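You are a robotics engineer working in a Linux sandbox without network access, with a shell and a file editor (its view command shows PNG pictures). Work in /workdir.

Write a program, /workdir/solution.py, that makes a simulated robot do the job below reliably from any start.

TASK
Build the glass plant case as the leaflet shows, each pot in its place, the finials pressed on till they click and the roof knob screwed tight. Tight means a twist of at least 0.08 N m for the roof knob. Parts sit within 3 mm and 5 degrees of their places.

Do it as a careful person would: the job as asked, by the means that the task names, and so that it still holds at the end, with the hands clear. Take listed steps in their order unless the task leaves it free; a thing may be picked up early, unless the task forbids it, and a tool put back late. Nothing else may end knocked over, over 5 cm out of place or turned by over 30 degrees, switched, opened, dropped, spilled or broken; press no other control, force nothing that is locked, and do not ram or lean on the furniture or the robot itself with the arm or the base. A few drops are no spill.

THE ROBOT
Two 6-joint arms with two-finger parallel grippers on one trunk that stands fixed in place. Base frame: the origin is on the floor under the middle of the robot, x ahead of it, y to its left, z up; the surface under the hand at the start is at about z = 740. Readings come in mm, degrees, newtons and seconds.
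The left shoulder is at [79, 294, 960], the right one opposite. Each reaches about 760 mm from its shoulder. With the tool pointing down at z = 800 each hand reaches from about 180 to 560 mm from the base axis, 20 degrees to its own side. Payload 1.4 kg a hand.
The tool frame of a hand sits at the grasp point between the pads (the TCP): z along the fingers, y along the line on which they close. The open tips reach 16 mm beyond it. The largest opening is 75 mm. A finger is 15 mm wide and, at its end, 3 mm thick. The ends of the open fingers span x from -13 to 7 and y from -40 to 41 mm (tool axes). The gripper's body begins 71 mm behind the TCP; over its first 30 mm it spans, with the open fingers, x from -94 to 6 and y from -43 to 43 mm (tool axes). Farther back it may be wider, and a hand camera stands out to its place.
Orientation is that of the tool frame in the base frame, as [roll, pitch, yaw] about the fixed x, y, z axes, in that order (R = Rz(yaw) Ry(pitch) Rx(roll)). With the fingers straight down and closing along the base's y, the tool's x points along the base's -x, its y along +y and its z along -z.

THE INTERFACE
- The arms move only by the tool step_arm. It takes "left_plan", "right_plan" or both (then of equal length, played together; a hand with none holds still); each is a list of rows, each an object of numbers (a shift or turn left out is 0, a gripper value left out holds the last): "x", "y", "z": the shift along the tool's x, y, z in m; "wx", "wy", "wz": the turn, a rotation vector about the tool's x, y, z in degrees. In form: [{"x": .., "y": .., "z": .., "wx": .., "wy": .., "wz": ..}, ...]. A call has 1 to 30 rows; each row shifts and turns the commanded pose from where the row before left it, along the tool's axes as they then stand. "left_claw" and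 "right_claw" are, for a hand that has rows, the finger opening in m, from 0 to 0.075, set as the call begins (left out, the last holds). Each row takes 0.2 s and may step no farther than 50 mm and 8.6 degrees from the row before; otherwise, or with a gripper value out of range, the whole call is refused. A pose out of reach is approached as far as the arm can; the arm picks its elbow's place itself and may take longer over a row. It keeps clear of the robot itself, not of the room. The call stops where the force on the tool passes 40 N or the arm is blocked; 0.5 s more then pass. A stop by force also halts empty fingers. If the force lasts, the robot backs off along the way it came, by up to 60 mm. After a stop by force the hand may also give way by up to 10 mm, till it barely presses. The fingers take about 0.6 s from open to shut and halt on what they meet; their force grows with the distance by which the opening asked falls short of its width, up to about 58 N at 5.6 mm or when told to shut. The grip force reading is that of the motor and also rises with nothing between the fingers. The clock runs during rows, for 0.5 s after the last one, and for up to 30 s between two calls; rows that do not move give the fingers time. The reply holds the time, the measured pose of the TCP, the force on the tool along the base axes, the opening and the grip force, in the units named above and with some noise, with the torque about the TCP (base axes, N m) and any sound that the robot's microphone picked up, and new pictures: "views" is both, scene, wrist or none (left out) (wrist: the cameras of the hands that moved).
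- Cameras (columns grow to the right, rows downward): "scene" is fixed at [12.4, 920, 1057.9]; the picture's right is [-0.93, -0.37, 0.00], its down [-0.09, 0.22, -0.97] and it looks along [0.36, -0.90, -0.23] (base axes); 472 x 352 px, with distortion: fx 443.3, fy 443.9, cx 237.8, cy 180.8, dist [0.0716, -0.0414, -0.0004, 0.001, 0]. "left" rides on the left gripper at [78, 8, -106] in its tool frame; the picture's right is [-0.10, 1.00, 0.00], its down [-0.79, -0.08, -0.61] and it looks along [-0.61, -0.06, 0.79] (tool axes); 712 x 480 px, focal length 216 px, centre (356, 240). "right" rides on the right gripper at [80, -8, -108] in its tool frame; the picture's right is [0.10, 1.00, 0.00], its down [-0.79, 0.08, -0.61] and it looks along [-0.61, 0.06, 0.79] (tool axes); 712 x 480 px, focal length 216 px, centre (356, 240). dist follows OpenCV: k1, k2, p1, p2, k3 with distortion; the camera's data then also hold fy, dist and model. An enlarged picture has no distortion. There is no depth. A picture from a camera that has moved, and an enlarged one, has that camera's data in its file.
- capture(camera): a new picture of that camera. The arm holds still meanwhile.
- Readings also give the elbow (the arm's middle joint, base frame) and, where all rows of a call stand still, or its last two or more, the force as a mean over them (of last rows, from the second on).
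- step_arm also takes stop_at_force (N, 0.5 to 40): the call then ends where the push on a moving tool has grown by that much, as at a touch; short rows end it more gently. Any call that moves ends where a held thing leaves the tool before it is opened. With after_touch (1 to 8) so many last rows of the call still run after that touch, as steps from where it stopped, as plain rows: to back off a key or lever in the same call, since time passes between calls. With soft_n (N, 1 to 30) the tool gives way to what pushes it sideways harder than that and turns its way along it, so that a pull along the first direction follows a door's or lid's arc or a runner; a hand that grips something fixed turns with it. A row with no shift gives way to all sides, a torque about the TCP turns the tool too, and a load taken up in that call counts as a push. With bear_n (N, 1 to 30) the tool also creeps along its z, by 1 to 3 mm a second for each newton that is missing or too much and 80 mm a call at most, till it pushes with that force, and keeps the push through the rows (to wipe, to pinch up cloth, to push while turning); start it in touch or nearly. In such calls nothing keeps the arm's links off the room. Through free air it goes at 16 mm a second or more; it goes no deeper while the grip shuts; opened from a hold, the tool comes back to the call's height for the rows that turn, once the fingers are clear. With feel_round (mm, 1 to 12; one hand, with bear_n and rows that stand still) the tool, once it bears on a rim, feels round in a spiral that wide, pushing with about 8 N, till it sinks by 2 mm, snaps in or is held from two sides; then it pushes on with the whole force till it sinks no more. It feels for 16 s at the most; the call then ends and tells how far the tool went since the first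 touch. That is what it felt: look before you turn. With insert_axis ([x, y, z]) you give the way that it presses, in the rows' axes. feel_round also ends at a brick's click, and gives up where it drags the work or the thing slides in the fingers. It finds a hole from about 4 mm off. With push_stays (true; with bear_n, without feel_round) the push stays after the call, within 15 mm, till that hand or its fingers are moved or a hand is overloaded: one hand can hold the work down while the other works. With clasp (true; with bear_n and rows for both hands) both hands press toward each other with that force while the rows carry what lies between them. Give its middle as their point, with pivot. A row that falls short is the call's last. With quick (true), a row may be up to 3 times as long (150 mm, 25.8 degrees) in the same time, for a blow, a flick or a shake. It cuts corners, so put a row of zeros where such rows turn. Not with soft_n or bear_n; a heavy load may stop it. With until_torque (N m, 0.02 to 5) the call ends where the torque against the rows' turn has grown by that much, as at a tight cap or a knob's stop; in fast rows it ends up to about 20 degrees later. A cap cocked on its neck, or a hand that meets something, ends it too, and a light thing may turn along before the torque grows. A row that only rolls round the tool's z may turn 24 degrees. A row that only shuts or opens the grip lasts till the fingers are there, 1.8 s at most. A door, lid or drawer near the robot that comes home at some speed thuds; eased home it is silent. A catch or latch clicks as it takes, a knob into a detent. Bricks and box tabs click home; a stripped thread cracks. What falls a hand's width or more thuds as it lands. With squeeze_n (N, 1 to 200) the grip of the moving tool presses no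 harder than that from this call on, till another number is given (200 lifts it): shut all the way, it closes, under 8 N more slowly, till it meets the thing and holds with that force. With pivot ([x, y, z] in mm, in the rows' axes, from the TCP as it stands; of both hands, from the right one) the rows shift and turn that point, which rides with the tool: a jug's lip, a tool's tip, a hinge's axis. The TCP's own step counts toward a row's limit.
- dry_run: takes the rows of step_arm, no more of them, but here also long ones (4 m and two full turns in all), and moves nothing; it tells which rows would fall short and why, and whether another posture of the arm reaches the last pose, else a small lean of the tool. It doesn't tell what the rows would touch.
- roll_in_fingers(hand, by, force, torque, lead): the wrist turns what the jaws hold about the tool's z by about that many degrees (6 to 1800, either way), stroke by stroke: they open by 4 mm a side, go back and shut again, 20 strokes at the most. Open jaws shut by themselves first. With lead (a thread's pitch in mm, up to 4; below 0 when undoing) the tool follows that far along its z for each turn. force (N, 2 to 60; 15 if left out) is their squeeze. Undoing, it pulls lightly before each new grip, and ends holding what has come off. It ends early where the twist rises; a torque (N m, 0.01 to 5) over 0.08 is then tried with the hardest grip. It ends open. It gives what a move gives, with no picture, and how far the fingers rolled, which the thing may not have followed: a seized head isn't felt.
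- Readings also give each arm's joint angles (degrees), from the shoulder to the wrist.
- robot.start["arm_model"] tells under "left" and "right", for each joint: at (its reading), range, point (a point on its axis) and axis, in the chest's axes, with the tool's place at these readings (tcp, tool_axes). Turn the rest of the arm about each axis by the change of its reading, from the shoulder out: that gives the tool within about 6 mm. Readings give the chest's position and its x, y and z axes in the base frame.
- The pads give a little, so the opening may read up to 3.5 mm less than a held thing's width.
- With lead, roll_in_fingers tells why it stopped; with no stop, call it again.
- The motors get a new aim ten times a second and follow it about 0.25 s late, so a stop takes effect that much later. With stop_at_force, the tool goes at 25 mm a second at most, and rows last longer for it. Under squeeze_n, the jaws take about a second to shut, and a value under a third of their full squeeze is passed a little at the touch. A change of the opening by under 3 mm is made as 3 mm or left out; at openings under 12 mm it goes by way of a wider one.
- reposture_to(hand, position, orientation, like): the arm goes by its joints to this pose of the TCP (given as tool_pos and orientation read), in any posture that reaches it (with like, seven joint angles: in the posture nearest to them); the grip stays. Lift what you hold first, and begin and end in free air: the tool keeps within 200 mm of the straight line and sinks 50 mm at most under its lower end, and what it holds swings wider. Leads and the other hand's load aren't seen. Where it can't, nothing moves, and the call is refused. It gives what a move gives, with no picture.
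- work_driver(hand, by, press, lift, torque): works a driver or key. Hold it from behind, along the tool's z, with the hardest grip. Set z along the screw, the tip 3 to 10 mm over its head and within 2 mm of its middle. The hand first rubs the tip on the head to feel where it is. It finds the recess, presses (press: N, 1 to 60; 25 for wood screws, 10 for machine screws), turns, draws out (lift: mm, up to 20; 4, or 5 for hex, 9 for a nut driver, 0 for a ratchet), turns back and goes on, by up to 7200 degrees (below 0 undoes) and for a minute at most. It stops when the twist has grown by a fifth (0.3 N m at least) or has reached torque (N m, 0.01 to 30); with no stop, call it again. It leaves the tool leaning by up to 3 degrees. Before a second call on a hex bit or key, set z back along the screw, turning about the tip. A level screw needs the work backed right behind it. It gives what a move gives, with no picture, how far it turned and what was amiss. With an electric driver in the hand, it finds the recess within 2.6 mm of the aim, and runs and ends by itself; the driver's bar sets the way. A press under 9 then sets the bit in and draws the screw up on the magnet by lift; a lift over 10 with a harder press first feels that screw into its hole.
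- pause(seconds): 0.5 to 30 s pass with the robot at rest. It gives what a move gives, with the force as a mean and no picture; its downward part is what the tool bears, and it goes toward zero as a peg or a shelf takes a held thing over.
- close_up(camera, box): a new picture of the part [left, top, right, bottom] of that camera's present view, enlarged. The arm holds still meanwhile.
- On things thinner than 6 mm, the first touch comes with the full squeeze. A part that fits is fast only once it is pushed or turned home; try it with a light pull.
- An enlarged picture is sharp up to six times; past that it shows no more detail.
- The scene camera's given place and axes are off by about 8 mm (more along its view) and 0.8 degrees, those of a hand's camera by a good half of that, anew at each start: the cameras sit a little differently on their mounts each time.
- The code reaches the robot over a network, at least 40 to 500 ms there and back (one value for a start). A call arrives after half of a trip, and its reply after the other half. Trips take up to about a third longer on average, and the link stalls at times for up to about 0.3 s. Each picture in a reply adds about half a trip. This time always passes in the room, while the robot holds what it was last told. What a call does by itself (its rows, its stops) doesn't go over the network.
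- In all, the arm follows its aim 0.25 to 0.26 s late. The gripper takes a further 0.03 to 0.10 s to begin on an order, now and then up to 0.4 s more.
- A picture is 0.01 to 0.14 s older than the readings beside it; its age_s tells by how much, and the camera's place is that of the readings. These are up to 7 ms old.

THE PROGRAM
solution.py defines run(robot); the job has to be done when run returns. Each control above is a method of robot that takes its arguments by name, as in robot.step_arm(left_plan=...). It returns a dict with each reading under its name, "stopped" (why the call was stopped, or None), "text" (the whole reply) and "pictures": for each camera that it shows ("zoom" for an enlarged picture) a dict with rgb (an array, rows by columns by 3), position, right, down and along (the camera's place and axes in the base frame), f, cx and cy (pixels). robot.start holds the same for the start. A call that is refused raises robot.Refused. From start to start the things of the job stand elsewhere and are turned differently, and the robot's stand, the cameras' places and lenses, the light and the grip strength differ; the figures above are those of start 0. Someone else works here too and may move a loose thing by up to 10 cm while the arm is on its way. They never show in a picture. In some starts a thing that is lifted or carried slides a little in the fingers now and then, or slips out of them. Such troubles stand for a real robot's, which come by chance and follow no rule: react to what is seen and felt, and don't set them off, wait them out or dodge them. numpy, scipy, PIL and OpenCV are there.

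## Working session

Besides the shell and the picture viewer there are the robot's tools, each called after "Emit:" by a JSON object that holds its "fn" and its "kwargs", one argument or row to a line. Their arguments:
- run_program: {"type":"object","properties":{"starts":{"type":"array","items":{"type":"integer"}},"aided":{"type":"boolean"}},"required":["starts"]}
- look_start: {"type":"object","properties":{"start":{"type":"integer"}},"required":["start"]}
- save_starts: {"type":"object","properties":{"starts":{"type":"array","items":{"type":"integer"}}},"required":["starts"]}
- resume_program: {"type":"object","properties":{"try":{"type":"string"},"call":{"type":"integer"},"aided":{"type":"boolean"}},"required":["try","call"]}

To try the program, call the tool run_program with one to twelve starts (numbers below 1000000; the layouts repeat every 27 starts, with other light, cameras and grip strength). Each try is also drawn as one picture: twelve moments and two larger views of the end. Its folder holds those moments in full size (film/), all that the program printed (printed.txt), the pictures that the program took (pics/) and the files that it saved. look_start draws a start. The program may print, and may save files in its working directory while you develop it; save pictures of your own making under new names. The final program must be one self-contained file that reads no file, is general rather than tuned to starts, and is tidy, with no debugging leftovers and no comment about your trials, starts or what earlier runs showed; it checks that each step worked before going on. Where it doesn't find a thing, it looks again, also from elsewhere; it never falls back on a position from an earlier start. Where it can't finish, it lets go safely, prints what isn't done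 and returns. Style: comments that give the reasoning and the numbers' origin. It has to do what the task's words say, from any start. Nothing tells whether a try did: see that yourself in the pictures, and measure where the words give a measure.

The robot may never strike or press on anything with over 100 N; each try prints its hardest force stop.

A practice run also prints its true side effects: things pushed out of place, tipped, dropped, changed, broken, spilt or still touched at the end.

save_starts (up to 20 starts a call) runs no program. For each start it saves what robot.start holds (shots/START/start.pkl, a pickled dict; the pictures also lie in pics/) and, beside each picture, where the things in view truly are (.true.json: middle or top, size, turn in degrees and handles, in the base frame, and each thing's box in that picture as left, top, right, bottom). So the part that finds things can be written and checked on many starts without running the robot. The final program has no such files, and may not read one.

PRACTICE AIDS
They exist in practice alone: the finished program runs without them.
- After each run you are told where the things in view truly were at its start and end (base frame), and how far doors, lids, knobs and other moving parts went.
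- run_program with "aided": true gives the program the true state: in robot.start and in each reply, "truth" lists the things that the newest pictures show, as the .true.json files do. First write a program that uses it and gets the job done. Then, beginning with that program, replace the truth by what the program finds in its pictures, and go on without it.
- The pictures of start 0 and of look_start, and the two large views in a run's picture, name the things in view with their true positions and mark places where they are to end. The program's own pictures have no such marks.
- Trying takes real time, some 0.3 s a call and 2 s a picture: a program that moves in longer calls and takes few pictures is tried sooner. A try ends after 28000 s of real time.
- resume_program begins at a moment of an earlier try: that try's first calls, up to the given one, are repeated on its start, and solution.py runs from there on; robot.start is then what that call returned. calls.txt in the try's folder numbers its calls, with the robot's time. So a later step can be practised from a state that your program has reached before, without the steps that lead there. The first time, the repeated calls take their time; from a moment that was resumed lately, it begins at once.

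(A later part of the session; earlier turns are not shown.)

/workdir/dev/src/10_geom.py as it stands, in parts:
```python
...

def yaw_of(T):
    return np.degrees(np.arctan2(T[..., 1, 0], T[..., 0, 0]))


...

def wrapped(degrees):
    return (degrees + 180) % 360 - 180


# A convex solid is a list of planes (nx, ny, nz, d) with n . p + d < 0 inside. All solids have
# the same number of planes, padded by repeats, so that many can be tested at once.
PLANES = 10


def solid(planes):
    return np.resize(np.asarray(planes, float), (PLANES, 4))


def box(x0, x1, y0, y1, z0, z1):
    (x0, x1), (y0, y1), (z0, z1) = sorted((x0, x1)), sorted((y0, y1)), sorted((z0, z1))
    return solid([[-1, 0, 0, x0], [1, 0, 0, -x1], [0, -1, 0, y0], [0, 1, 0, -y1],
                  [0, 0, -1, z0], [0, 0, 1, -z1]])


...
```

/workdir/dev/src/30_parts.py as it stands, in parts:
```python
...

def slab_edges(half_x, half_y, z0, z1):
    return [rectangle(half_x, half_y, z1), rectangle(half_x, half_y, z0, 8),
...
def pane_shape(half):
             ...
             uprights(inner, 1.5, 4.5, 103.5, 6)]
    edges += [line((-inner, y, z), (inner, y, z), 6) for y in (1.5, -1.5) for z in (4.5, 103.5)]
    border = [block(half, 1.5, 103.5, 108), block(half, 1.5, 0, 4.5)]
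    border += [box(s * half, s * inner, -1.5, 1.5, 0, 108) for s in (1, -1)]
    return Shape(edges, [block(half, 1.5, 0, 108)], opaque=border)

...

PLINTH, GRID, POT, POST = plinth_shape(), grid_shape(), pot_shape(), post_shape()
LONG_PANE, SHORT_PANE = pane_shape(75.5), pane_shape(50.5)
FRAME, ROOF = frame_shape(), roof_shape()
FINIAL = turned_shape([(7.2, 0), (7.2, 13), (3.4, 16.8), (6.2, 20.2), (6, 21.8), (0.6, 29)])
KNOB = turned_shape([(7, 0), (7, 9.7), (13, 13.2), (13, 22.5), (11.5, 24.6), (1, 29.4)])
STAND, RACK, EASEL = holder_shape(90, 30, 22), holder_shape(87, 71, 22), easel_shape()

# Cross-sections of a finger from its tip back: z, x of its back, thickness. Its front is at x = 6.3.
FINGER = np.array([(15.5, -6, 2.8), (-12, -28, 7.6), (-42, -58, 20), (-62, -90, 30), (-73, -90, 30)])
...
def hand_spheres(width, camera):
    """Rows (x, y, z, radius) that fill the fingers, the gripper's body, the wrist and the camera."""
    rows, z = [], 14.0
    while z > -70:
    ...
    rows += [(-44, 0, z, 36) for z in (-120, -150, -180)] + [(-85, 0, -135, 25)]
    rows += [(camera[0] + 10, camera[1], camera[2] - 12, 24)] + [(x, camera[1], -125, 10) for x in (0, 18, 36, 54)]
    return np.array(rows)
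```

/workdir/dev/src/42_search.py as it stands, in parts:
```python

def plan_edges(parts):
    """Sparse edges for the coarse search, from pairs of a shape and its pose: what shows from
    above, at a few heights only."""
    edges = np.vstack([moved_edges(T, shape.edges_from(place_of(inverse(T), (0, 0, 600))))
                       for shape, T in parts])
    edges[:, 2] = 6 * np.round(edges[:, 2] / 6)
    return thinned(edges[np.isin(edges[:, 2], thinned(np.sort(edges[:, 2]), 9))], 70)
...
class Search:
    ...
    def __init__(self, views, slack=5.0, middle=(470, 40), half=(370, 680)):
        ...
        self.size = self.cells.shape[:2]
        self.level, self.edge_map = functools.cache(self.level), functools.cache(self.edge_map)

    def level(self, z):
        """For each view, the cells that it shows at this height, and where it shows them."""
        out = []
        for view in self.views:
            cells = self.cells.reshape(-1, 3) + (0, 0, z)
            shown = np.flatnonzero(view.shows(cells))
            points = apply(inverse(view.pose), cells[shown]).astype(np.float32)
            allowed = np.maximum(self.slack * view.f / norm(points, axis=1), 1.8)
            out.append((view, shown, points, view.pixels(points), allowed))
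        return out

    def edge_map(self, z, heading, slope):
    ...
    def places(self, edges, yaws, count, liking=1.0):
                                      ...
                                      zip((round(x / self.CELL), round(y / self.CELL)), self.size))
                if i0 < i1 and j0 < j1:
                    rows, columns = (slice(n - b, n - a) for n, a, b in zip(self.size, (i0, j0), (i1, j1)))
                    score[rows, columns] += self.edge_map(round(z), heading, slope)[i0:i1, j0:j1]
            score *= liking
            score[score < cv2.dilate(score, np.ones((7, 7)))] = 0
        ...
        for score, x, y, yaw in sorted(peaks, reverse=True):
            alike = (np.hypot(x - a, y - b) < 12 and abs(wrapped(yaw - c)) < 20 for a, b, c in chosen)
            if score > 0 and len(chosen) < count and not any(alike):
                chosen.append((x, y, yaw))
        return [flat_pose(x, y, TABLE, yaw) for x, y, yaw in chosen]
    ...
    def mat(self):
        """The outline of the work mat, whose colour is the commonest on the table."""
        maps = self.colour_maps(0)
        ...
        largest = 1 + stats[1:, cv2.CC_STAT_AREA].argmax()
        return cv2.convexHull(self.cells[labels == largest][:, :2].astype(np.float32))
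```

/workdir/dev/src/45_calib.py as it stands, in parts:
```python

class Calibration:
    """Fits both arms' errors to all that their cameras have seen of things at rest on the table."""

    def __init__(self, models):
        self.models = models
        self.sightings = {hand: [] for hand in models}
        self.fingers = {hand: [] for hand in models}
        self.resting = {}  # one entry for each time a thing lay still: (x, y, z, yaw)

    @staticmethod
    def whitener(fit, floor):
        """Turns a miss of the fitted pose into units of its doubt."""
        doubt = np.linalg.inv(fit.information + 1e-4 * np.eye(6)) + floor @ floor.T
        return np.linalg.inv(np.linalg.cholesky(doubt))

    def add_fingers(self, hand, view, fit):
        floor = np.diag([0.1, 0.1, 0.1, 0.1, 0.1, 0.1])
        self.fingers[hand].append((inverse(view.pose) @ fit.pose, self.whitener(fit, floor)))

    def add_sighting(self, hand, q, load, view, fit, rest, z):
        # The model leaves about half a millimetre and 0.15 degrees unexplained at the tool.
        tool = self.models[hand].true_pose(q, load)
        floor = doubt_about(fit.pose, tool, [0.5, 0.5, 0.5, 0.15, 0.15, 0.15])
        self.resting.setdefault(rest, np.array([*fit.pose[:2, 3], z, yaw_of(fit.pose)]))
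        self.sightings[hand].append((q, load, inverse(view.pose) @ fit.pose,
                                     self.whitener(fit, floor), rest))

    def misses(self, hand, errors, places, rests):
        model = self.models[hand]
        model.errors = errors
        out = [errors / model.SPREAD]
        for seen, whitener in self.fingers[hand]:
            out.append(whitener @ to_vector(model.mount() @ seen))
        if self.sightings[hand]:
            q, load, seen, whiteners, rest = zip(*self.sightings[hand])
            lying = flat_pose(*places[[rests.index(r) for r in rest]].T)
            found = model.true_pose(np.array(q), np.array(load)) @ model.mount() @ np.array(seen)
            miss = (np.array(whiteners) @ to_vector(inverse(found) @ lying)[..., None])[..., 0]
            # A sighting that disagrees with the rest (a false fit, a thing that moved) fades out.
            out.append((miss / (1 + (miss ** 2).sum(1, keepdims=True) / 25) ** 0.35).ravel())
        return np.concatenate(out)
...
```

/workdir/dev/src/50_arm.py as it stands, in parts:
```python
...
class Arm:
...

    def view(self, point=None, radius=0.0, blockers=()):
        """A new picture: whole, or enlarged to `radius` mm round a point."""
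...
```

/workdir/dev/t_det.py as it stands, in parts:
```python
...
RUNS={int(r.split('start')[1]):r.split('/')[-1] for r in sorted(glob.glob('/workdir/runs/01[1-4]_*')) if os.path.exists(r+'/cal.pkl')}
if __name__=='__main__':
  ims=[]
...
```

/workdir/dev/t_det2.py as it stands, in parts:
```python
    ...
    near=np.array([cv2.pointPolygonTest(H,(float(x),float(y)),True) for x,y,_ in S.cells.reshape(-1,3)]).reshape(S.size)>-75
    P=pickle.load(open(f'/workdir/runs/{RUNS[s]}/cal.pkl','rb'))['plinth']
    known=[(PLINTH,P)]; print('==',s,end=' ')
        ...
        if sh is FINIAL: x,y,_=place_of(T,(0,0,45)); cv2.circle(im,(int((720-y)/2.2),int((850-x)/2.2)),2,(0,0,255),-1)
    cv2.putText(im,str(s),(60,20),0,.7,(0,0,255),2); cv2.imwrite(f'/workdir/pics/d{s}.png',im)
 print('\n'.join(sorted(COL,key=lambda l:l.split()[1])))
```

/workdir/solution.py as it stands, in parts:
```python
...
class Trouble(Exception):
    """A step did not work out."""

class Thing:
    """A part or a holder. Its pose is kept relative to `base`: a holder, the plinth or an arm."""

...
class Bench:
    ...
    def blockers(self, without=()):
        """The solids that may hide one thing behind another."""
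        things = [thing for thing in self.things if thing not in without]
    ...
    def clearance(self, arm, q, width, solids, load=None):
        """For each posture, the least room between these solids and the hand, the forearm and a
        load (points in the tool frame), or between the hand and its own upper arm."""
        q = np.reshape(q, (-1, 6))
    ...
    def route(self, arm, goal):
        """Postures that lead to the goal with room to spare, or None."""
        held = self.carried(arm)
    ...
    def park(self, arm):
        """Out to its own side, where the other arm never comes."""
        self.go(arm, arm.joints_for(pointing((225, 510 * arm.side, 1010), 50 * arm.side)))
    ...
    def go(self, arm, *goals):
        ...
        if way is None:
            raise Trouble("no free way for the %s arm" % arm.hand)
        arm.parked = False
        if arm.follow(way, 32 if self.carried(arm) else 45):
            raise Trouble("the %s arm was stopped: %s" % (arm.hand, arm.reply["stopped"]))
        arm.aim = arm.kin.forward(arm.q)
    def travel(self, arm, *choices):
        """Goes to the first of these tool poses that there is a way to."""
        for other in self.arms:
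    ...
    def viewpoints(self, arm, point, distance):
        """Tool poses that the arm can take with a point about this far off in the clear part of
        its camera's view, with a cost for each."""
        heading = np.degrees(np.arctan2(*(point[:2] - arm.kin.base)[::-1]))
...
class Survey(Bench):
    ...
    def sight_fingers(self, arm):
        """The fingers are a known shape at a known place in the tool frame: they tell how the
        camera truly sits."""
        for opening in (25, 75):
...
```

View /workdir/pics/m.png

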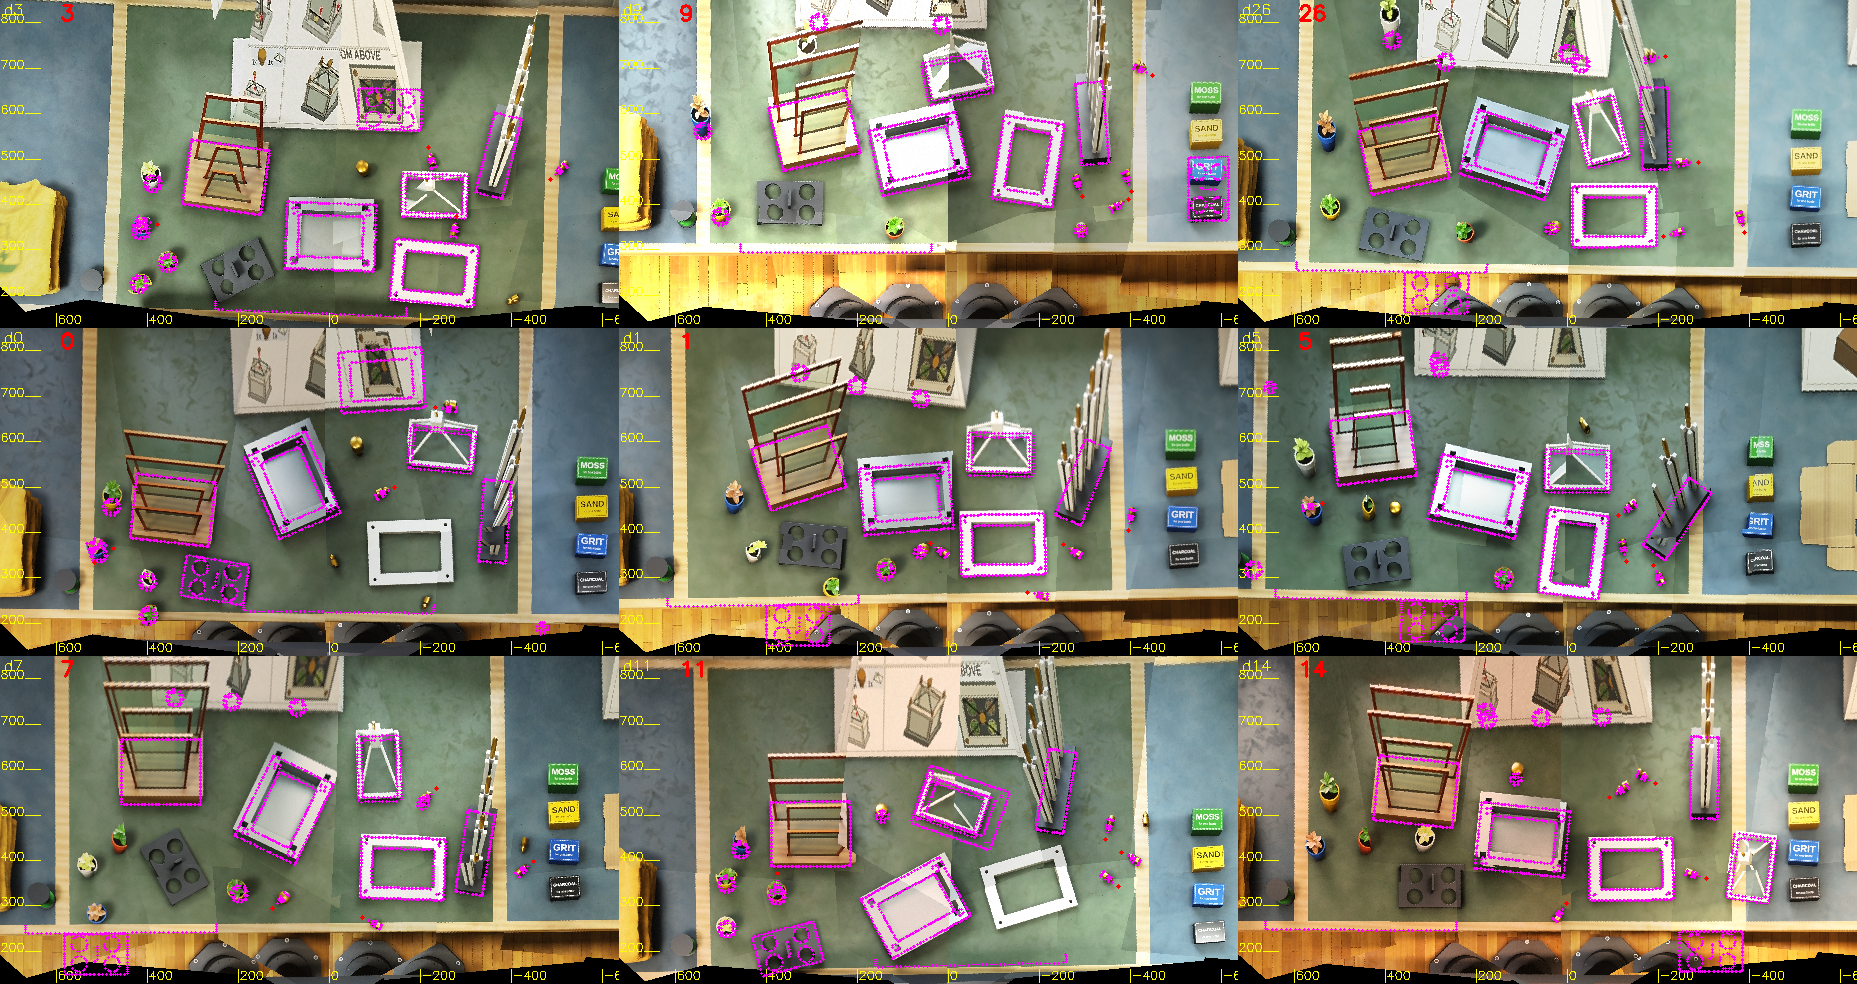

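```bash
cd /workdir && python3 - <<'EOF'
import re
p='dev/src/10_geom.py'; s=open(p).read()
s=s.replace('''def wrapped(degrees):
    return (degrees + 180) % 360 - 180
''','''def wrapped(degrees):
    return (degrees + 180) % 360 - 180


def bearing(way):
    return np.degrees(np.arctan2(way[..., 1], way[..., 0]))


def combinations(*choices):
    return np.array(list(itertools.product(*choices)), float).T


def pointing(point, heading=0.0, tilt=0.0, side=0.0, back=0.0):
    """The tool, `back` mm short of a point: upright with its camera behind it as seen along the
    heading, then with its tips swung ahead by `tilt` and to the left by `side`."""
    return (shift(*point) @ turn(Z_AXIS, heading) @ turn(Y_AXIS, np.negative(tilt)) @ turn(X_AXIS, side)
            @ turn(Y_AXIS, 180) @ shift(z=np.negative(back)))
''')
s=s.replace('''def yaw_of(T):
    return np.degrees(np.arctan2(T[..., 1, 0], T[..., 0, 0]))
''','''def yaw_of(T):
    return bearing(T[..., 0])
''')
open(p,'w').write(s)

p='dev/src/30_parts.py'; s=open(p).read()
s=s.replace('''def slab_edges(''','''class Group:
    """Several shapes, each at its pose, that are looked for as one."""

    def __init__(self, members):
        self.members = members
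        self.opaque = np.concatenate([shape.opaque @ inverse(T) for shape, T in members])

    def edges_from(self, eye):
        edges = np.vstack([moved_edges(T, shape.edges_from(place_of(inverse(T), eye)))
                           for shape, T in self.members])
        return edges[~hidden(self.opaque, eye, edges[:, :3], -0.12)] if self.members[1:] else edges


def slab_edges(''',1)
s=s.replace('''    edges += [line((-inner, y, z), (inner, y, z), 6) for y in (1.5, -1.5) for z in (4.5, 103.5)]
''','''    edges += [line((-inner, y, z), (inner, y, z), 6) for y in (1.5, -1.5) for z in (4.5, 103.5)]
    # In the hand a pane is seen edge on, and only its corners tell where it is in its own plane.
    edges += [line((x, -1.4, z), (x, 1.4, z), 0.35) for x in (half, -half) for z in (0, 108)]
''')
s=s.replace('''PLINTH, GRID, POT, POST = plinth_shape(), grid_shape(), pot_shape(), post_shape()
LONG_PANE, SHORT_PANE = pane_shape(75.5), pane_shape(50.5)
FRAME, ROOF = frame_shape(), roof_shape()
FINIAL = turned_shape([(7.2, 0), (7.2, 13), (3.4, 16.8), (6.2, 20.2), (6, 21.8), (0.6, 29)])
KNOB = turned_shape([(7, 0), (7, 9.7), (13, 13.2), (13, 22.5), (11.5, 24.6), (1, 29.4)])
STAND, RACK, EASEL = holder_shape(90, 30, 22), holder_shape(87, 71, 22), easel_shape()

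''','')
s=s.replace('''    """Rows (x, y, z, radius) that fill the fingers, the gripper's body, the wrist and the camera."""''',
'''    """Rows (x, y, z, radius) that fill the fingers, the gripper's body, the wrist and the camera.
    They grow away from the fingertips, by what a turn of 3 degrees would move them."""''')
s=s.replace('''    rows += [(camera[0] + 10, camera[1], camera[2] - 12, 24)] + [(x, camera[1], -125, 10) for x in (0, 18, 36, 54)]
    return np.array(rows)''','''    rows += [(camera[0] + 10, camera[1], camera[2] - 12, 24)]
    rows = np.array(rows + [(x, camera[1], -125, 10) for x in (0, 18, 36, 54)])
    rows[:, 3] += 0.05 * np.hypot(rows[:, 0], rows[:, 2] - 10)
    return rows''')
open(p,'w').write(s)

p='dev/src/42_search.py'; s=open(p).read()
s=s.replace('''def plan_edges(parts):
    """Sparse edges for the coarse search, from pairs of a shape and its pose: what shows from
    above, at a few heights only."""
    edges = np.vstack([moved_edges(T, shape.edges_from(place_of(inverse(T), (0, 0, 600))))
                       for shape, T in parts])
''','''def plan_edges(shape, stance):
    """Sparse edges for the coarse search: what shows from above, at a few heights only."""
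    edges = moved_edges(stance, shape.edges_from(place_of(inverse(stance), (0, 0, 600))))
''')
s=s.replace('''        self.level, self.edge_map = functools.cache(self.level), functools.cache(self.edge_map)
''','''        self.levels, self.edge_maps = {}, {}
''')
s=s.replace('''        out = []
        for view in self.views:
            cells = self.cells.reshape(-1, 3) + (0, 0, z)
            shown = np.flatnonzero(view.shows(cells))
            points = apply(inverse(view.pose), cells[shown]).astype(np.float32)
            allowed = np.maximum(self.slack * view.f / norm(points, axis=1), 1.8)
            out.append((view, shown, points, view.pixels(points), allowed))
        return out
''','''        if z not in self.levels:
            self.levels[z] = []
            for view in self.views:
                cells = self.cells.reshape(-1, 3) + (0, 0, z)
                shown = np.flatnonzero(view.shows(cells))
                points = apply(inverse(view.pose), cells[shown]).astype(np.float32)
                allowed = np.maximum(self.slack * view.f / norm(points, axis=1), 1.8)
                self.levels[z].append((view, shown, points, view.pixels(points), allowed))
        return self.levels[z]
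''')
s=s.replace('''                if i0 < i1 and j0 < j1:
                    rows, columns = (slice(n - b, n - a) for n, a, b in zip(self.size, (i0, j0), (i1, j1)))
                    score[rows, columns] += self.edge_map(round(z), heading, slope)[i0:i1, j0:j1]
''','''                key = (round(z), heading, slope)
                if key not in self.edge_maps:
                    self.edge_maps[key] = self.edge_map(*key)
                if i0 < i1 and j0 < j1:
                    rows, columns = (slice(n - b, n - a) for n, a, b in zip(self.size, (i0, j0), (i1, j1)))
                    score[rows, columns] += self.edge_maps[key][i0:i1, j0:j1]
''')
s=s.replace('''            alike = (np.hypot(x - a, y - b) < 12 and abs(wrapped(yaw - c)) < 20 for a, b, c in chosen)
            if score > 0 and len(chosen) < count and not any(alike):
''','''            turns = [abs(wrapped(yaw - c)) for a, b, c in chosen if np.hypot(x - a, y - b) < 16]
            if score > 0 and len(chosen) < count and len(turns) < 3 and min(turns, default=90) > 20:
''')
open(p,'w').write(s)
EOF
cat > dev/src/35_kinds.py <<'EOF'


def pinches(point, below, tilts, headings=(0,)):
    """Tool poses that pinch a point, with the lowest corner of the fingertips `below` mm under it."""
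    heading, tilt = combinations(headings, tilts)
    t = np.radians(tilt)
    return pointing(point, heading, tilt, back=15.5 - (below - 6.2 * np.abs(np.sin(t))) / np.cos(t))


class Kind:
    """How things of one shape are found and held.

    fold:    how many times the shape repeats round its z
    width:   what is between the fingers
    back:    from how far off the fingers come, to start clear of it
    grips:   tool poses in its frame with which it can be set in its place
    rough:   further grips, only good for bringing it to a better spot
    stances: how it may lie on the table, the usual way first
    """

    def __init__(self, shape, fold, width=0, back=0, grips=(), rough=(), stances=(np.eye(4),), brass=False):
        self.shape, self.fold, self.width, self.back = shape, fold, width, back
        self.spins = turn(Z_AXIS, np.arange(fold) * 360 / fold)
        self.exact = sum(map(len, grips))
        self.grips = np.concatenate([np.zeros((0, 4, 4)), *grips, *rough])
        self.stances, self.brass = stances, brass


def lying(shape, radius):
    """The stance of a thing on its side, with its top towards +x."""
    return shift(-shape.middle[2], 0, radius) @ turn(Y_AXIS, 90)


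def finial_kind():
    """A finial lies on its side and ends upright, so the hand's two tilts add up to a right angle."""
    shape = turned_shape([(7.2, 0), (7.2, 13), (3.4, 16.8), (6.2, 20.2), (6, 21.8), (0.6, 29)])
    stance = lying(shape, 7.2)
    collar = place_of(stance, (0, 0, 8))
    grips = [pinches(collar, 6, (0, -15, -30, -40)), pinches(collar, 6, (45, 50), (180,))]
    rough = [pinches(collar, 6, (0, 20, 35, 46), np.add.outer((0, 180), (0, 25, -25, 50, -50)).ravel())]
    grips, rough = ([inverse(stance) @ grip for grip in some] for some in (grips, rough))
    return Kind(shape, 24, 14.4, 24, grips, rough, (stance, np.eye(4)), brass=True)


TILTS = (-30, -15, 0, 15, 30, 44)  # beyond these, the camera or the wrist would touch the table
PLINTH = Kind(plinth_shape(), 2, 26.9, 24,
              [pinches((x, 59.5, 17), 7, TILTS[1:5], (0, 180)) for x in range(-56, 57, 14)]
              + [pinches((84.5, y, 17), 7, TILTS[1:5], (90, 270)) for y in range(-32, 33, 16)])
GRID = Kind(grid_shape(), 2, 5.6, 30, [pinches((0, 0, 27), 10, TILTS, (90,))])
POT = Kind(pot_shape(), 24, 38, 52, [pinches((0, 0, 33.5), 7, (-15, 0, 15, 30))],
           [pinches((0, 0, 33.5), 8, (40, 48))])
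# With its camera over a post the hand could not see the post's foot, so it leans little that way.
POST = Kind(post_shape(), 4, 16, 62, [pointing((0, 0, 112), 0, (-12, 0, 12, 24, 36, 46, 56))])
LONG_PANE, SHORT_PANE = (Kind(pane_shape(half), 2, 3, 36, [pointing((0, 0, 100), 0, np.arange(-36, 37, 12))])
                         for half in (75.5, 50.5))
FRAME = Kind(frame_shape(), 2, 24.1, 22,
             [pinches((0, 55, 5), 3.5, TILTS, (0, 180)), pinches((80, 0, 5), 3.5, TILTS, (90, 270))])
ROOF = Kind(roof_shape(), 2, 20, 34, [pinches((0, 0, 55), 6, TILTS, (0, 90))],
            [pinches((0, 0, 55), 6, (52,), (0, 90))])
FINIAL = finial_kind()
# The wrist turns the knob about the tool's own axis, so only the upright grip will do for that.
KNOB = Kind(turned_shape([(7, 0), (7, 9.7), (13, 13.2), (13, 22.5), (11.5, 24.6), (1, 29.4)]), 24, 26, 30,
            [pinches((0, 0, 18), 8, (0,))], [pinches((0, 0, 18), 8, (15, 30, 40, 47))], brass=True)
STAND, RACK = Kind(holder_shape(90, 30, 22), 2), Kind(holder_shape(87, 71, 22), 1)
EASEL = Kind(easel_shape(), 1)

# Shares of red, green and blue in the pictures.
BRASS = (0.51, 0.37, 0.12)
POT_COLOURS = {"orange": (0.58, 0.28, 0.14), "blue": (0.19, 0.32, 0.49),
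               "yellow": (0.50, 0.39, 0.11), "white": (0.35, 0.34, 0.31)}
EOF
cat > dev/src/60_bench.py <<'EOF'


# ---------------------------------------------------------------------------------------------
# What stands on the table, and how the arms get about without touching it
# ---------------------------------------------------------------------------------------------

class Trouble(Exception):
    """A step did not work out."""


NOWHERE = shift(z=-2000)  # where a thing is kept while its place is not known


class Thing:
    """A part or a holder. Its pose is kept relative to `base`: a holder, the plinth or an arm."""

    def __init__(self, name, kind, local=NOWHERE, base=None):
        self.name, self.kind, self.shape = name, kind, kind.shape
        self.local, self.base = local, base

    @property
    def pose(self):
        return self.base.pose @ self.local if self.base else self.local

    @property
    def middle(self):
        return place_of(self.pose, self.shape.middle)

    @property
    def lost(self):
        return self.pose[2, 3] < 0

    def put(self, pose, base=None):
        self.base = base
        self.local = inverse(base.pose) @ pose if base else pose

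    def lay(self, seen):
        """Notes that it lies on the table, in the stance nearest to how it was seen."""
        stance = min(self.kind.stances, key=lambda stance: abs(lean_of(stance) - lean_of(seen)))
        yaw = bearing(seen[:, 2]) if lean_of(stance) > 45 else yaw_of(seen)
        foot = place_of(seen, self.shape.middle) - place_of(turn(Z_AXIS, yaw) @ stance, self.shape.middle)
        self.put(flat_pose(foot[0], foot[1], TABLE, yaw) @ stance)


class Bench:
    # The table (set low, since fingertips must come close to it) and the arms' platform.
    FIXED = [box(0, 2000, -2000, 2000, 0, TABLE - 3), box(-300, 176, -420, 420, 780, 850),
             block(55, 55, 850, 1010, 68, 300), block(55, 55, 850, 1010, 68, -300)]
    PACE = np.array([7, 7, 6, 4, 4, 2.5])  # about how many mm the hand moves per degree of a joint

    def __init__(self, robot):
        self.arms = [Arm(robot, "left"), Arm(robot, "right")]
        self.things = []
        self.barred = []  # further room that is kept out of

    def add(self, *details):
        self.things.append(Thing(*details))
        return self.things[-1]

    def carried(self, arm):
        return next((thing for thing in self.things if thing.base is arm), None)

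    def family(self, thing):
        return [thing] + [other for other in self.things if other.base is thing]

    def solids(self, without=()):
        things = [thing for thing in self.things if thing not in without and not thing.lost]
        return np.concatenate([np.array(self.FIXED + self.barred)]
                              + [thing.shape.solids @ inverse(thing.pose) for thing in things])

    def blockers(self, without=()):
        """The solids that may hide one thing behind another."""
        things = [thing for thing in self.things if thing not in without and not thing.lost]
        return np.concatenate([np.zeros((0, PLANES, 4))]
                              + [thing.shape.opaque @ inverse(thing.pose) for thing in things])

    def clearance(self, arm, q, width, solids, load=None):
        """For each posture, the least room between these solids and the hand, the forearm and a
        load (points in the tool frame), or between the hand and its own upper arm."""
        q = np.reshape(q, (-1, 6))
        if len(q) > 60:
            return np.concatenate([self.clearance(arm, some, width, solids, load)
                                   for some in np.array_split(q, 2)])
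        spheres = hand_spheres(round(width), tuple(arm.model.given_mount[:3, 3]))
        if load is not None:
            spheres = np.vstack([spheres, np.c_[load, np.zeros(len(load))]])
        centres = apply(arm.model.true_pose(q), spheres[:, :3])
        links = arm.kin.links(q)
        shoulder, elbow, fourth = (place_of(links[j], arm.kin.points[j])[:, None] for j in (1, 2, 3))
        forearm = fourth + np.linspace(0, 0.7, 4)[:, None] * (elbow - fourth)
        along = np.clip(((centres - shoulder) * unit(elbow - shoulder)).sum(-1, keepdims=True), 0, 264)
        own = norm(centres - shoulder - along * unit(elbow - shoulder), axis=-1) - 36
        room = np.minimum(depth_outside(solids, centres), own) - spheres[:, 3]
        return np.minimum(room.min(1), depth_outside(solids, forearm).min(1) - 42)

    def route(self, arm, goal):
        """Postures that lead to the goal with room to spare, or None."""
        held = self.carried(arm)
        solids = self.solids([held])
        load = apply(held.local, held.shape.hull) if held else None
        ends = self.clearance(arm, [arm.q, goal], arm.width, solids, load)
        if ends[1] < -2 or arm.kin.slack(goal) < -1:
            return None

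        def lifted(q, degrees):
            # Leaning the shoulder back raises the wrist at any reach; the hand keeps its pitch.
            return np.clip(q + degrees * np.array([0, -1, 0, 1, 0, 0]), *(arm.kin.limits + [3, -3]).T)

        def steps(way):
            return norm(np.diff(way, axis=0) * self.PACE, axis=1)

        ways = [[lifted(arm.q, a), lifted(goal, b)] for a, b in itertools.product(range(0, 45, 6), repeat=2)]
        rng = np.random.default_rng(0)
        for first, last in ways * 3:
            # Turning the hand while it is drawn in or stretched out gets it round things that it
            # can't pass over.
            aside = rng.uniform(-1, 1, 6) * [10, 0, 25, 25, 15, 15]
            middle = first + rng.uniform(0, 1, 6) * (last - first) + aside
            ways.append([first, lifted(middle, rng.uniform(0, 20)), last])
        best, best_spare = None, -np.inf
        for way in sorted((np.array([arm.q, *way, goal]) for way in ways), key=lambda way: steps(way).sum()):
            marks = np.r_[0, np.cumsum(steps(way))]
            at = np.linspace(0, marks[-1], 2 + int(marks[-1] / 20))
            q = np.transpose([np.interp(at, marks, joint) for joint in way.T])
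            # A moving arm cuts corners by a centimetre, so the room must grow away from the ends.
            wanted = np.minimum(np.minimum(ends[0] + 0.06 * at, ends[1] + 0.06 * at[::-1]), 14) - 1
            spare = (self.clearance(arm, q, arm.width, solids, load) - wanted).min()
            if spare >= 0:
                return way[1:]
            if spare > best_spare:
                best, best_spare = way[1:], spare
        return best if best_spare > -6 else None

    def go(self, arm, *choices):
        ways = (self.route(arm, arm.joints_for(tool)) for tool in choices[:6])
        way = next((way for way in ways if way is not None), None)
        if way is None:
            raise Trouble("no free way for the %s arm" % arm.hand)
        arm.parked = False
        if arm.follow(way, 32 if self.carried(arm) else 45):
            raise Trouble("the %s arm was stopped: %s" % (arm.hand, arm.reply["stopped"]))

    def park(self, arm):
        """Out to its own side, where the other arm never comes."""
        if not arm.parked:
            self.go(arm, pointing((225, 510 * arm.side, 1010), 50 * arm.side))
            arm.parked = True

    def travel(self, arm, *choices):
        """Goes to the first of these tool poses that there is a way to."""
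        for other in self.arms:
            if other is not arm:
                self.park(other)
        self.go(arm, *choices)

    def viewpoints(self, arm, point, distance, without=()):
        """Tool poses that the arm can take with a point about this far off in the clear part of
        its camera's view, the camera's places, and a cost for each."""
        turned, tilt, side, back = combinations(range(-90, 91, 30), range(-15, 61, 15), (-25, 0, 25),
                                                np.array([1, 1.35, 1.8, 2.4]) * (distance - 120))
        # The point is put 20 degrees off the fingers' line, where they hide least.
        tools = (pointing(point, bearing(point[:2] - arm.kin.base), tilt, side) @ turn(Z_AXIS, -turned)
                 @ shift(0.36 * (back + 108) - 80, 0, -back))
        q = arm.joints_for(tools)
        keep = np.flatnonzero(arm.kin.slack(q) > 4)
        keep = keep[self.clearance(arm, q[keep], arm.width, self.solids([self.carried(arm)])) > 16]
        eyes = place_of(tools[keep], arm.model.given_mount[:3, 3])
        slant = np.degrees(np.arccos(unit(eyes - point)[:, 2]))
        blockers = self.blockers(without)
        blocked = sum(hidden(blockers, point + (9 * a, 9 * b, 0), eyes, 2) for a, b in CORNERS)
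        return tools[keep], eyes, norm(eyes - point, axis=1) / distance + (slant / 60) ** 2 + 0.5 * blocked
EOF
cat > dev/src/65_survey.py <<'EOF'


# ---------------------------------------------------------------------------------------------
# Finding the things
# ---------------------------------------------------------------------------------------------

def table_doubt(T, view, slid, unsure=1.3, spun=None):
    """How a thing may be off: slid over the table by so many mm and spun by so many degrees, and
    seen from a camera whose pose is good to about `unsure` mm and 0.3 times as many degrees."""
    spun = 0.7 * slid if spun is None else spun
    return np.hstack([doubt_about(T, shift(*T[:3, 3]), [slid, slid, 0.7, 0, 0, spun]),
                      doubt_about(T, view.pose, unsure * np.array([1, 1, 1, 0.3, 0.3, 0.3]))])


def as_one(things):
    return Group([(thing.shape, inverse(things[0].pose) @ thing.pose) for thing in things])


class Survey(Bench):
    # Tool places (x, y, heading, tilt) from which the left hand sees its half of the table.
    SWEEP = ((300, 95, -25, 0), (370, 100, -20, 30), (300, 330, 0, 0), (400, 310, 0, 30),
             (290, 480, 15, 10), (380, 470, 0, 30))

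    def __init__(self, robot):
        super().__init__(robot)
        self.calibration = Calibration({arm.hand: arm.model for arm in self.arms})
        self.mat = None
        self.eyes = []  # from where it has looked in vain
        self.plinth = self.add("plinth", PLINTH)
        self.rack, self.stand = self.add("pane rack", RACK), self.add("post stand", STAND)
        self.easel, self.frame = self.add("leaflet", EASEL), self.add("frame", FRAME)
        self.roof, self.grid = self.add("roof", ROOF), self.add("grid", GRID)
        self.knob = self.add("knob", KNOB)
        self.pots = [self.add("pot", POT) for _ in range(4)]
        self.finials = [self.add("finial", FINIAL) for _ in range(4)]
        self.posts = [self.add("post", POST, shift(x, 0, 5), self.stand) for x in (-69, -23, 23, 69)]
        self.panes = [self.add("pane", SHORT_PANE if y < 0 else LONG_PANE, shift(0, y, 5), self.rack)
                      for y in (-54, -18, 18, 54)]

    def sight_fingers(self, arm):
        """The fingers are a known shape at a known place in the tool frame: they tell how the
        camera truly sits."""
        for opening in (25, 75):
            arm.set_fingers(opening)
            view = View(arm.picture((236, 160, 476, 322)), arm.model.mount())
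            doubt = doubt_about(np.eye(4), view.pose, ArmModel.SPREAD[ArmModel.MOUNT])
            fit = fit_pose(finger_shape(arm.width), np.eye(4), doubt, [view])
            if fit.good():
                self.calibration.add_fingers(arm.hand, view, fit)
        self.calibration.solve()

    def first_sight(self, arm):
        """Finds the plinth while the arm's readings may still be 6 degrees off."""
        shape = PLINTH.shape
        for y, tilt in ((40, 12), (130, 25), (-60, 12), (220, 15), (-30, 30)):
            self.travel(arm, pointing((310, y + 30 * arm.side, 990), -25 * arm.side, tilt))
            view = arm.view()
            search = Search([view], 9, (450, 50), (330, 420))
            guesses = search.places(plan_edges(shape, np.eye(4)), range(0, 180, 5), 12)
            fits = [fit_pose(shape, T, table_doubt(T, view, 4, 8), [view]) for T in guesses]
            for fit in sorted(fits, key=lambda fit: -fit.share):
                if not fit.good(0.6, 200):
                    continue
                # The top frame has nearly the same outline, only lower.
                T = raised(fit.pose, 7)
                if fit.share > fit_pose(FRAME.shape, T, table_doubt(T, view, 8, 8), [view]).share:
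                    return view, fit
        raise Trouble("the plinth was not found")

    def calibrate(self, arm):
        """Looks at the plinth from postures as unlike as may be, and fits the arm's errors, till
        the pictures come out as foreseen."""
        plinth = self.plinth
        self.sight_fingers(arm)
        view, fit = self.first_sight(arm)
        if not plinth.lost and abs(wrapped(yaw_of(fit.pose) - yaw_of(plinth.pose))) > 90:
            T = fit.pose @ turn(Z_AXIS, 180)
            fit = fit_pose(plinth.shape, T, table_doubt(T, view, 4, 8), [view], rough=False)
        used, foreseen = [], 0
        while len(used) < 12:
            if fit.good(0.55, 100):
                foreseen = foreseen + 1 if gap(fit.pose, plinth.pose)[0] < 4 else 0
                self.calibration.add_sighting(arm.hand, arm.q, view, fit)
                self.calibration.solve()
                plinth.put(self.calibration.plinth)
            used.append(arm.q)
            if len(used) >= 6 and foreseen >= 2:
                return
            tools, _, cost = self.viewpoints(arm, plinth.middle, 290, [plinth])
            unlike = norm((arm.joints_for(tools)[:, None] - used) * [1, 1, 1, 1, 1.5, 0.6], axis=2).min(1)
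            self.travel(arm, *tools[np.argsort(cost - unlike / 40)])
            view = arm.view(plinth.middle, 135)
            for unsure in (3, 7, 14):
                fit = fit_pose(plinth.shape, plinth.pose, table_doubt(plinth.pose, view, 1, unsure), [view])
                if fit.good(0.55, 100):
                    break
        raise Trouble("the %s arm's pictures do not agree with its readings" % arm.hand)

    def sweep(self, arm):
        arm.set_fingers(0)
        views = []
        for x, y, heading, tilt in self.SWEEP:
            self.travel(arm, pointing((x, y * arm.side, 1005), heading * arm.side, tilt))
            views.append(arm.view(box=(166, 4, 546, 260)))  # the part above the fingers
        return views

    def look_at(self, point, radius, without=(), arms=None, like=None):
        """A picture of a point from a good place, not far from the posture `like` if one is given,
        and not from where it has looked in vain."""
        options = []
        for arm in arms or self.arms:
            tools, eyes, cost = self.viewpoints(arm, point, max(240, 150 + radius), without)
            way = norm((arm.joints_for(tools) - (arm.q if like is None else like)) * self.PACE, axis=1)
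            cost += way / 700 + 0.2 * arm.parked + sum(np.exp(-norm(eyes - eye, axis=1) / 90) for eye in self.eyes)
            if len(cost):
                options.append((cost.min(), arm.side, arm, tools[np.argsort(cost)]))
        if not options:
            raise Trouble("there is no place to look from")
        _, _, arm, tools = min(options)
        self.travel(arm, *tools)
        return arm.view(point, radius)

    def on_mat(self, points):
        """How far points lie inside the mat's outline."""
        corners = self.mat
        inwards = unit((np.roll(corners, -1, 0) - corners) @ [[0, 1], [-1, 0]])
        return (points[..., :2] @ inwards.T - (corners * inwards).sum(1)).min(-1)

    def judge(self, thing, guess, views, spun):
        """Fits a thing and what it holds in the two views that should show most of it. Gives a
        merit (true ones reach 0.6 to 0.95), the pose and the colour within its outline."""
        family = self.family(thing)
        shape, blockers = as_one(family), self.blockers(family)
        views = [view.behind(blockers) for view in views if view.shows(apply(guess, thing.shape.hull)).any()]
        views.sort(key=lambda view: -len(visible_edges(thing.shape, guess, view))
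                   * (view.f / norm(view.eye - guess[:3, 3])) ** 1.5)
        fits = [fit_pose(shape, guess, table_doubt(guess, view, 4, spun=spun), [view]) for view in views[:2]]
        if not fits:
            return 0.0, guess, None
        merit = np.mean([max(fit.share * min(fit.count / 20, 1) - 0.008 * fit.surprise ** 2, 0) for fit in fits])
        colour = None
        if thing.kind.fold == 24:
            inside, outside = outline_colours(thing.shape, fits[0].pose, views[0])
            colour = np.median(inside, 0) if len(inside) else np.zeros(3)
            if thing.kind.brass:
                merit *= np.clip(1.5 - 5 * norm(colour - BRASS), 0.3, 1)
        return merit, fits[0].pose, colour

    def guesses(self, thing, search, stances, count):
        """Where the search's views may show such a thing, best first."""
        kind, guesses = thing.kind, []
        taken = depth_outside(self.solids()[len(self.FIXED + self.barred):], search.cells + (0, 0, 12)) < 5
        liking = (self.on_mat(search.cells) > -75) & ~taken
        if kind.brass:
            liking = liking * (np.clip(search.brass(9), 0, 0.15) + 0.02)
        step = int(np.clip(300 / thing.shape.radius, 2, 15))  # so that no edge is skipped by over 5 mm
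        for stance in stances:
            yaws = range(0, 360 if lean_of(stance) > 45 else 360 // kind.fold, step)
            if kind is EASEL:  # it faces the robot from behind the work
                liking &= (search.cells[..., 0] > self.plinth.pose[0, 3] + 70)
                liking &= (search.cells[..., 0] < self.mat[:, 0].min() + 540)
                yaws = range(-30, 31, step)
            for T in search.places(plan_edges(as_one(self.family(thing)), stance), yaws, count, liking):
                guesses.append(self.judge(thing, T @ stance, search.views, step)[:2])
        return sorted(guesses, key=lambda guess: -guess[0])

    def find(self, things, search, stances):
        """Finds those of these alike things that are lost. Each guess gets a close look."""
        missing = [thing for thing in things if thing.lost]
        shape, vain = things[0].shape, []
        for merit, pose in self.guesses(missing[0], search, stances, 5 + 4 * len(missing) * (1 + things[0].kind.brass)):
            middle = place_of(pose, shape.middle)
            if not missing or merit < 0.25 or len(vain) > 3:
                break
            if any(norm(middle - other) < 14 for other in vain + [thing.middle for thing in self.things]):
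                continue
            if missing[0].kind is not EASEL:
                view = self.look_at(middle, shape.radius + 55)
                merit, pose, missing[0].colour = self.judge(missing[0], pose, [view], 6)
            if merit > 0.45:
                missing.pop(0).lay(pose)
            else:
                vain.append(middle)
        return not missing

    def look_for(self, things, near, stances=None, spots=99):
        """Looks where the things were, from two sides, and then all over the mat."""
        low, high = self.mat.min(0), self.mat.max(0)
        grid = combinations(np.arange(low[0] + 70, 790, 170), np.linspace(low[1] + 70, high[1] - 70, 6)).T
        self.eyes = []
        for x, y in ([near[:2]] * 2 + sorted(grid, key=lambda spot: norm(spot - near[:2])))[:spots]:
            try:
                view = self.look_at(np.array([x, y, TABLE + 10]), 110 + things[0].shape.radius)
                search = Search([view.behind(self.blockers())], 5, (x, y), (260, 260))
                if self.find(things, search, stances or things[0].kind.stances):
                    self.eyes = []
                    return True
                self.eyes = [view.eye]
            except Trouble:
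                continue
        return False

    def survey(self):
        # Nothing of the kit stands higher than the posts, except the leaflet at the back.
        self.barred = [box(0, 2000, -2000, 2000, 0, 900), box(600, 2000, -2000, 2000, 0, 1100)]
        for arm in self.arms:
            self.calibrate(arm)
        search = Search([view for arm in self.arms[::-1] for view in self.sweep(arm)])
        self.mat = search.mat()
        for things in ([self.rack], [self.stand], [self.easel], [self.frame], [self.roof], [self.grid],
                       self.pots, [self.knob], self.finials):
            usual = things[0].kind.stances[:1]
            if not self.find(things, search, usual) and things[0] is not self.easel:
                known = [thing.middle for thing in things if not thing.lost] or [self.plinth.middle]
                # A finial or the knob may be hidden for now, and is looked for again in its turn.
                if not self.look_for(things, np.mean(known, 0), usual) and not things[0].kind.brass:
                    raise Trouble("a %s was not found" % things[0].name)
        self.name_pots()
        # Other work lies beside the mat, none of it higher than a pot.
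        across = np.concatenate([self.mat[:, 1]] + [apply(thing.pose, thing.shape.hull)[:, 1] + side
                                                    for thing in self.things if not thing.lost for side in (20, -20)])
        self.barred = [box(0, 2000, across.max() + 25, 2000, 0, TABLE + 70),
                       box(0, 2000, across.min() - 25, -2000, 0, TABLE + 70)]

    def name_pots(self):
        """Shares out the four colours so that they fit best, which a colour cast does not upset."""
        names = min(itertools.permutations(POT_COLOURS), key=lambda names: sum(
            norm(pot.colour - POT_COLOURS[name]) ** 2 for pot, name in zip(self.pots, names)))
        for pot, name in zip(self.pots, names):
            pot.name = name + " pot"
EOF
python3 - <<'EOF'
p='/workdir/dev/src/45_calib.py'
open(p,'w').write('''

class Calibration:
    """Fits both arms' errors, and the plinth's place, to what the hands' cameras have seen."""

    def __init__(self, models):
        self.models = models
        self.sightings = {hand: [] for hand in models}
        self.fingers = {hand: [] for hand in models}
        self.plinth = shift(z=TABLE)

    @staticmethod
    def whitener(fit, floor):
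        """Turns a miss of the fitted pose into units of its doubt."""
        doubt = np.linalg.inv(fit.information + 1e-4 * np.eye(6)) + floor @ floor.T
        return np.linalg.inv(np.linalg.cholesky(doubt))

    def add_fingers(self, hand, view, fit):
        self.fingers[hand].append((inverse(view.pose) @ fit.pose, self.whitener(fit, 0.1 * np.eye(6))))

    def add_sighting(self, hand, q, view, fit):
        if not any(self.sightings.values()):
            self.plinth = flat_pose(*fit.pose[:2, 3], TABLE, yaw_of(fit.pose))
        # The model leaves about half a millimetre and 0.15 degrees unexplained at the tool.
        floor = doubt_about(fit.pose, self.models[hand].true_pose(q), [0.5, 0.5, 0.5, 0.15, 0.15, 0.15])
        self.sightings[hand].append((q, inverse(view.pose) @ fit.pose, self.whitener(fit, floor)))

    def misses(self, hand, errors):
        model = self.models[hand]
        model.errors = errors
        out = [errors / model.SPREAD]
        for seen, whitener in self.fingers[hand]:
            out.append(whitener @ to_vector(model.mount() @ seen))
        if self.sightings[hand]:
            q, seen, whiteners = map(np.array, zip(*self.sightings[hand]))
            found = model.true_pose(q) @ model.mount() @ seen
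            miss = (whiteners @ to_vector(inverse(found) @ self.plinth)[..., None])[..., 0]
            # A sighting that disagrees with the rest (a false fit, a plinth that moved) fades out.
            out.append((miss / (1 + (miss ** 2).sum(1, keepdims=True) / 25) ** 0.35).ravel())
        return np.concatenate(out)

    def solve(self):
        def misses(x):
            self.plinth = flat_pose(x[0], x[1], TABLE, x[2])
            return np.concatenate([self.misses(*pair) for pair in zip(self.models, x[3:].reshape(2, -1))])

        start = np.concatenate([self.plinth[:2, 3], [yaw_of(self.plinth)]]
                               + [model.errors for model in self.models.values()])
        misses(least_squares(misses, start, x_scale="jac", ftol=1e-3, max_nfev=12).x)
''')
p='/workdir/dev/src/42_search.py'; s=open(p).read()
s=s.replace("return cv2.convexHull(self.cells[labels == largest][:, :2].astype(np.float32))","return cv2.convexHull(self.cells[labels == largest][:, :2].astype(np.float32))[:, 0].astype(float)")
s=s.replace('"""The outline of the work mat, whose colour is the commonest on the table."""','"""The corners of the work mat, anticlockwise. Its colour is the commonest on the table."""')
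open(p,'w').write(s)
p='/workdir/dev/src/50_arm.py'; s=open(p).read()
i=s.index('    def view(self')
s=s[:i]+'''    def picture(self, box):
        picture = self.robot.close_up(camera=self.hand, box=[float(side) for side in box])["pictures"]["zoom"]
        self.q = self.kin.joints_for(camera_pose(picture) @ inverse(self.model.given_mount))
        return picture

    def view(self, point=None, radius=0.0, box=None):
        """A new picture: whole, or enlarged to a box of pixels or to `radius` mm round a point."""
        whole = self.robot.start["pictures"][self.hand]
        size = np.array(whole["rgb"].shape[1::-1], float)
        if point is not None:
            seen = place_of(inverse(self.pose @ self.model.mount()), point)
            depth = max(seen[2], 30)
            half = size / 2 * np.clip(2 * radius * whole["f"] / depth / size[1], 1 / 6, 1)
            middle = np.clip(seen[:2] / depth * whole["f"] + size / 2, half, size - half)
            box = (*(middle - half), *(middle + half))
        picture = self.picture(box or (0, 0, *size))
        return View(picture, self.pose @ self.model.mount(), hand_solids(self.width) @ inverse(self.pose))
'''
open(p,'w').write(s)
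EOF
cat > dev/t_sur.py <<'EOF'
"""offline survey on logged sweeps (close looks replaced by the sweep's own views)"""
from t_det import *
class Fake:
    def __init__(s,start): s.start=start
def bench(s,cls=None):
    c=pickle.load(open(f'/workdir/runs/{RUNS[s]}/cal.pkl','rb')); b=(cls or Survey)(Fake(c['start']))
    for a,e in zip(b.arms,c['errors']): a.model.errors=e
    b.plinth.put(c['plinth']); return b
if __name__=='__main__':
  for s in map(int,sys.argv[1:]):
    t=time.time(); b=bench(s); V=views(RUNS[s]); S=Search(V); b.mat=S.mat(); print('==',s,end=' ')
    for things in ([b.rack],[b.stand],[b.easel],[b.frame],[b.roof],[b.grid],b.pots,[b.knob],b.finials):
        miss=list(things); k=things[0].kind; out=[]
        for i,(m,T) in enumerate(b.guesses(things[0],S,k.stances[:1],5+4*len(things)*(1+k.brass))):
            if any(norm(place_of(T,k.shape.middle)-x.middle)<14 for x in b.things): continue
            out.append('%d'%(100*m))
            if not miss: break
            miss.pop(0).lay(T)
        print(things[0].name.split()[-1][:3],*out[:-1],'|',out[-1],end='  ')
    print(round(time.time()-t))
    im=ortho(V,res=2.2,x0=130,x1=850,y0=-640,y1=720)
    for th in b.things:
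        if th.base or th.lost: continue
        p=apply(th.pose,th.shape.hull); p=p[p[:,2]<780]
        for x,y,_ in p: cv2.circle(im,(int((720-y)/2.2),int((850-x)/2.2)),1,(255,0,255),-1)
        if th.kind is FINIAL: x,y,_=place_of(th.pose,(0,0,45)); cv2.circle(im,(int((720-y)/2.2),int((850-x)/2.2)),2,(0,0,255),-1)
    cv2.putText(im,str(s),(60,20),0,.7,(0,0,255),2); cv2.imwrite(f'/workdir/pics/d{s}.png',im)
EOF
cd dev && python3 t_sur.py 0 1 3 5 6 7 8 9 10 11 12 13 14 26
```

```text
== 0 rac 64 | 45  sta 80 | 62  lea 94 | 54  fra 91 | 50  roo 83 | 41  gri 93 | 52  pot 78 74 72 72 | 43  kno 84 | 43  fin 88 77 75 60 | 47  15
== 1 rac 67 | 43  sta 73 | 56  lea 95 | 70  fra 79 | 62  roo 72 | 44  gri 90 | 54  pot 80 79 74 72 | 41  kno 58 | 38  fin 75 75 68 68 | 65  16
== 3 rac 67 | 48  sta 75 | 61  lea 90 | 55  fra 86 | 46  roo 78 | 30  gri 92 | 50  pot 75 72 70 66 | 34  kno 88 | 49  fin 69 69 68 68 | 37  16
== 5 rac 66 | 48  sta 79 | 57  lea 89 | 82  fra 89 | 54  roo 85 | 32  gri 91 | 56  pot 80 79 79 77 | 42  kno 81 | 49  fin 84 83 78 73 | 47  15
== 6 rac 70 | 47  sta 79 | 60  lea 95 | 50  fra 98 | 53  roo 81 | 46  gri 84 | 52  pot 81 80 68 66 | 37  kno 84 | 37  fin 80 76 74 72 | 59  15
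== 7 rac 62 | 39  sta 79 | 66  lea 77 | 63  fra 88 | 51  roo 74 | 37  gri 92 | 46  pot 79 77 64 63 | 38  kno 82 | 28  fin 86 80 79 77 | 62  15
== 8 rac 69 | 48  sta 81 | 71  lea 90 | 54  fra 88 | 53  roo 85 | 38  gri 93 | 36  pot 78 76 71 68 | 43  kno 76 | 32  fin 86 82 75 59 | 48  16
== 9 rac 64 | 43  sta 71 | 55  lea 87 | 63  fra 92 | 62  roo 65 | 47  gri 90 | 41  pot 81 79 76 67 | 42  kno 85 | 34  fin 85 84 73 68 | 46  15
== 10 rac 73 | 48  sta 78 | 58  lea 94 | 67  fra 93 | 54  roo 92 | 38  gri 89 | 54  pot 78 71 70 66 | 37  kno 76 | 53  fin 88 79 78 76 | 55  15
== 11 rac 59 | 45  sta 69 | 53  lea 85 | 71  fra 94 | 52  roo 78 | 35  gri 92 | 41  pot 76 76 72 70 | 36  kno 78 | 40  fin 83 75 72 71 | 56  16
== 12 rac 65 | 45  sta 79 | 60  lea 94 | 58  fra 92 | 55  roo 81 | 45  gri 84 | 36  pot 83 77 74 64 | 38  kno 74 | 27  fin 80 74 72 61 | 35  15
== 13 rac 65 | 41  sta 81 | 58  lea 93 | 43  fra 85 | 59  roo 74 | 35  gri 88 | 49  pot 80 75 69 60 | 42  kno 69 | 42  fin 83 61 58 53 | 48  15
== 14 rac 74 | 49  sta 75 | 58  lea 94 | 85  fra 85 | 51  roo 85 | 36  gri 86 | 47  pot 85 79 75 71 | 38  kno 84 | 46  fin 76 72 68 59 | 54  15
== 26 rac 72 | 50  sta 62 | 48  lea 88 | 58  fra 90 | 49  roo 72 | 36  gri 89 | 52  pot 78 77 73 72 | 40  kno 80 | 41  fin 88 80 75 71 | 62  16
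```

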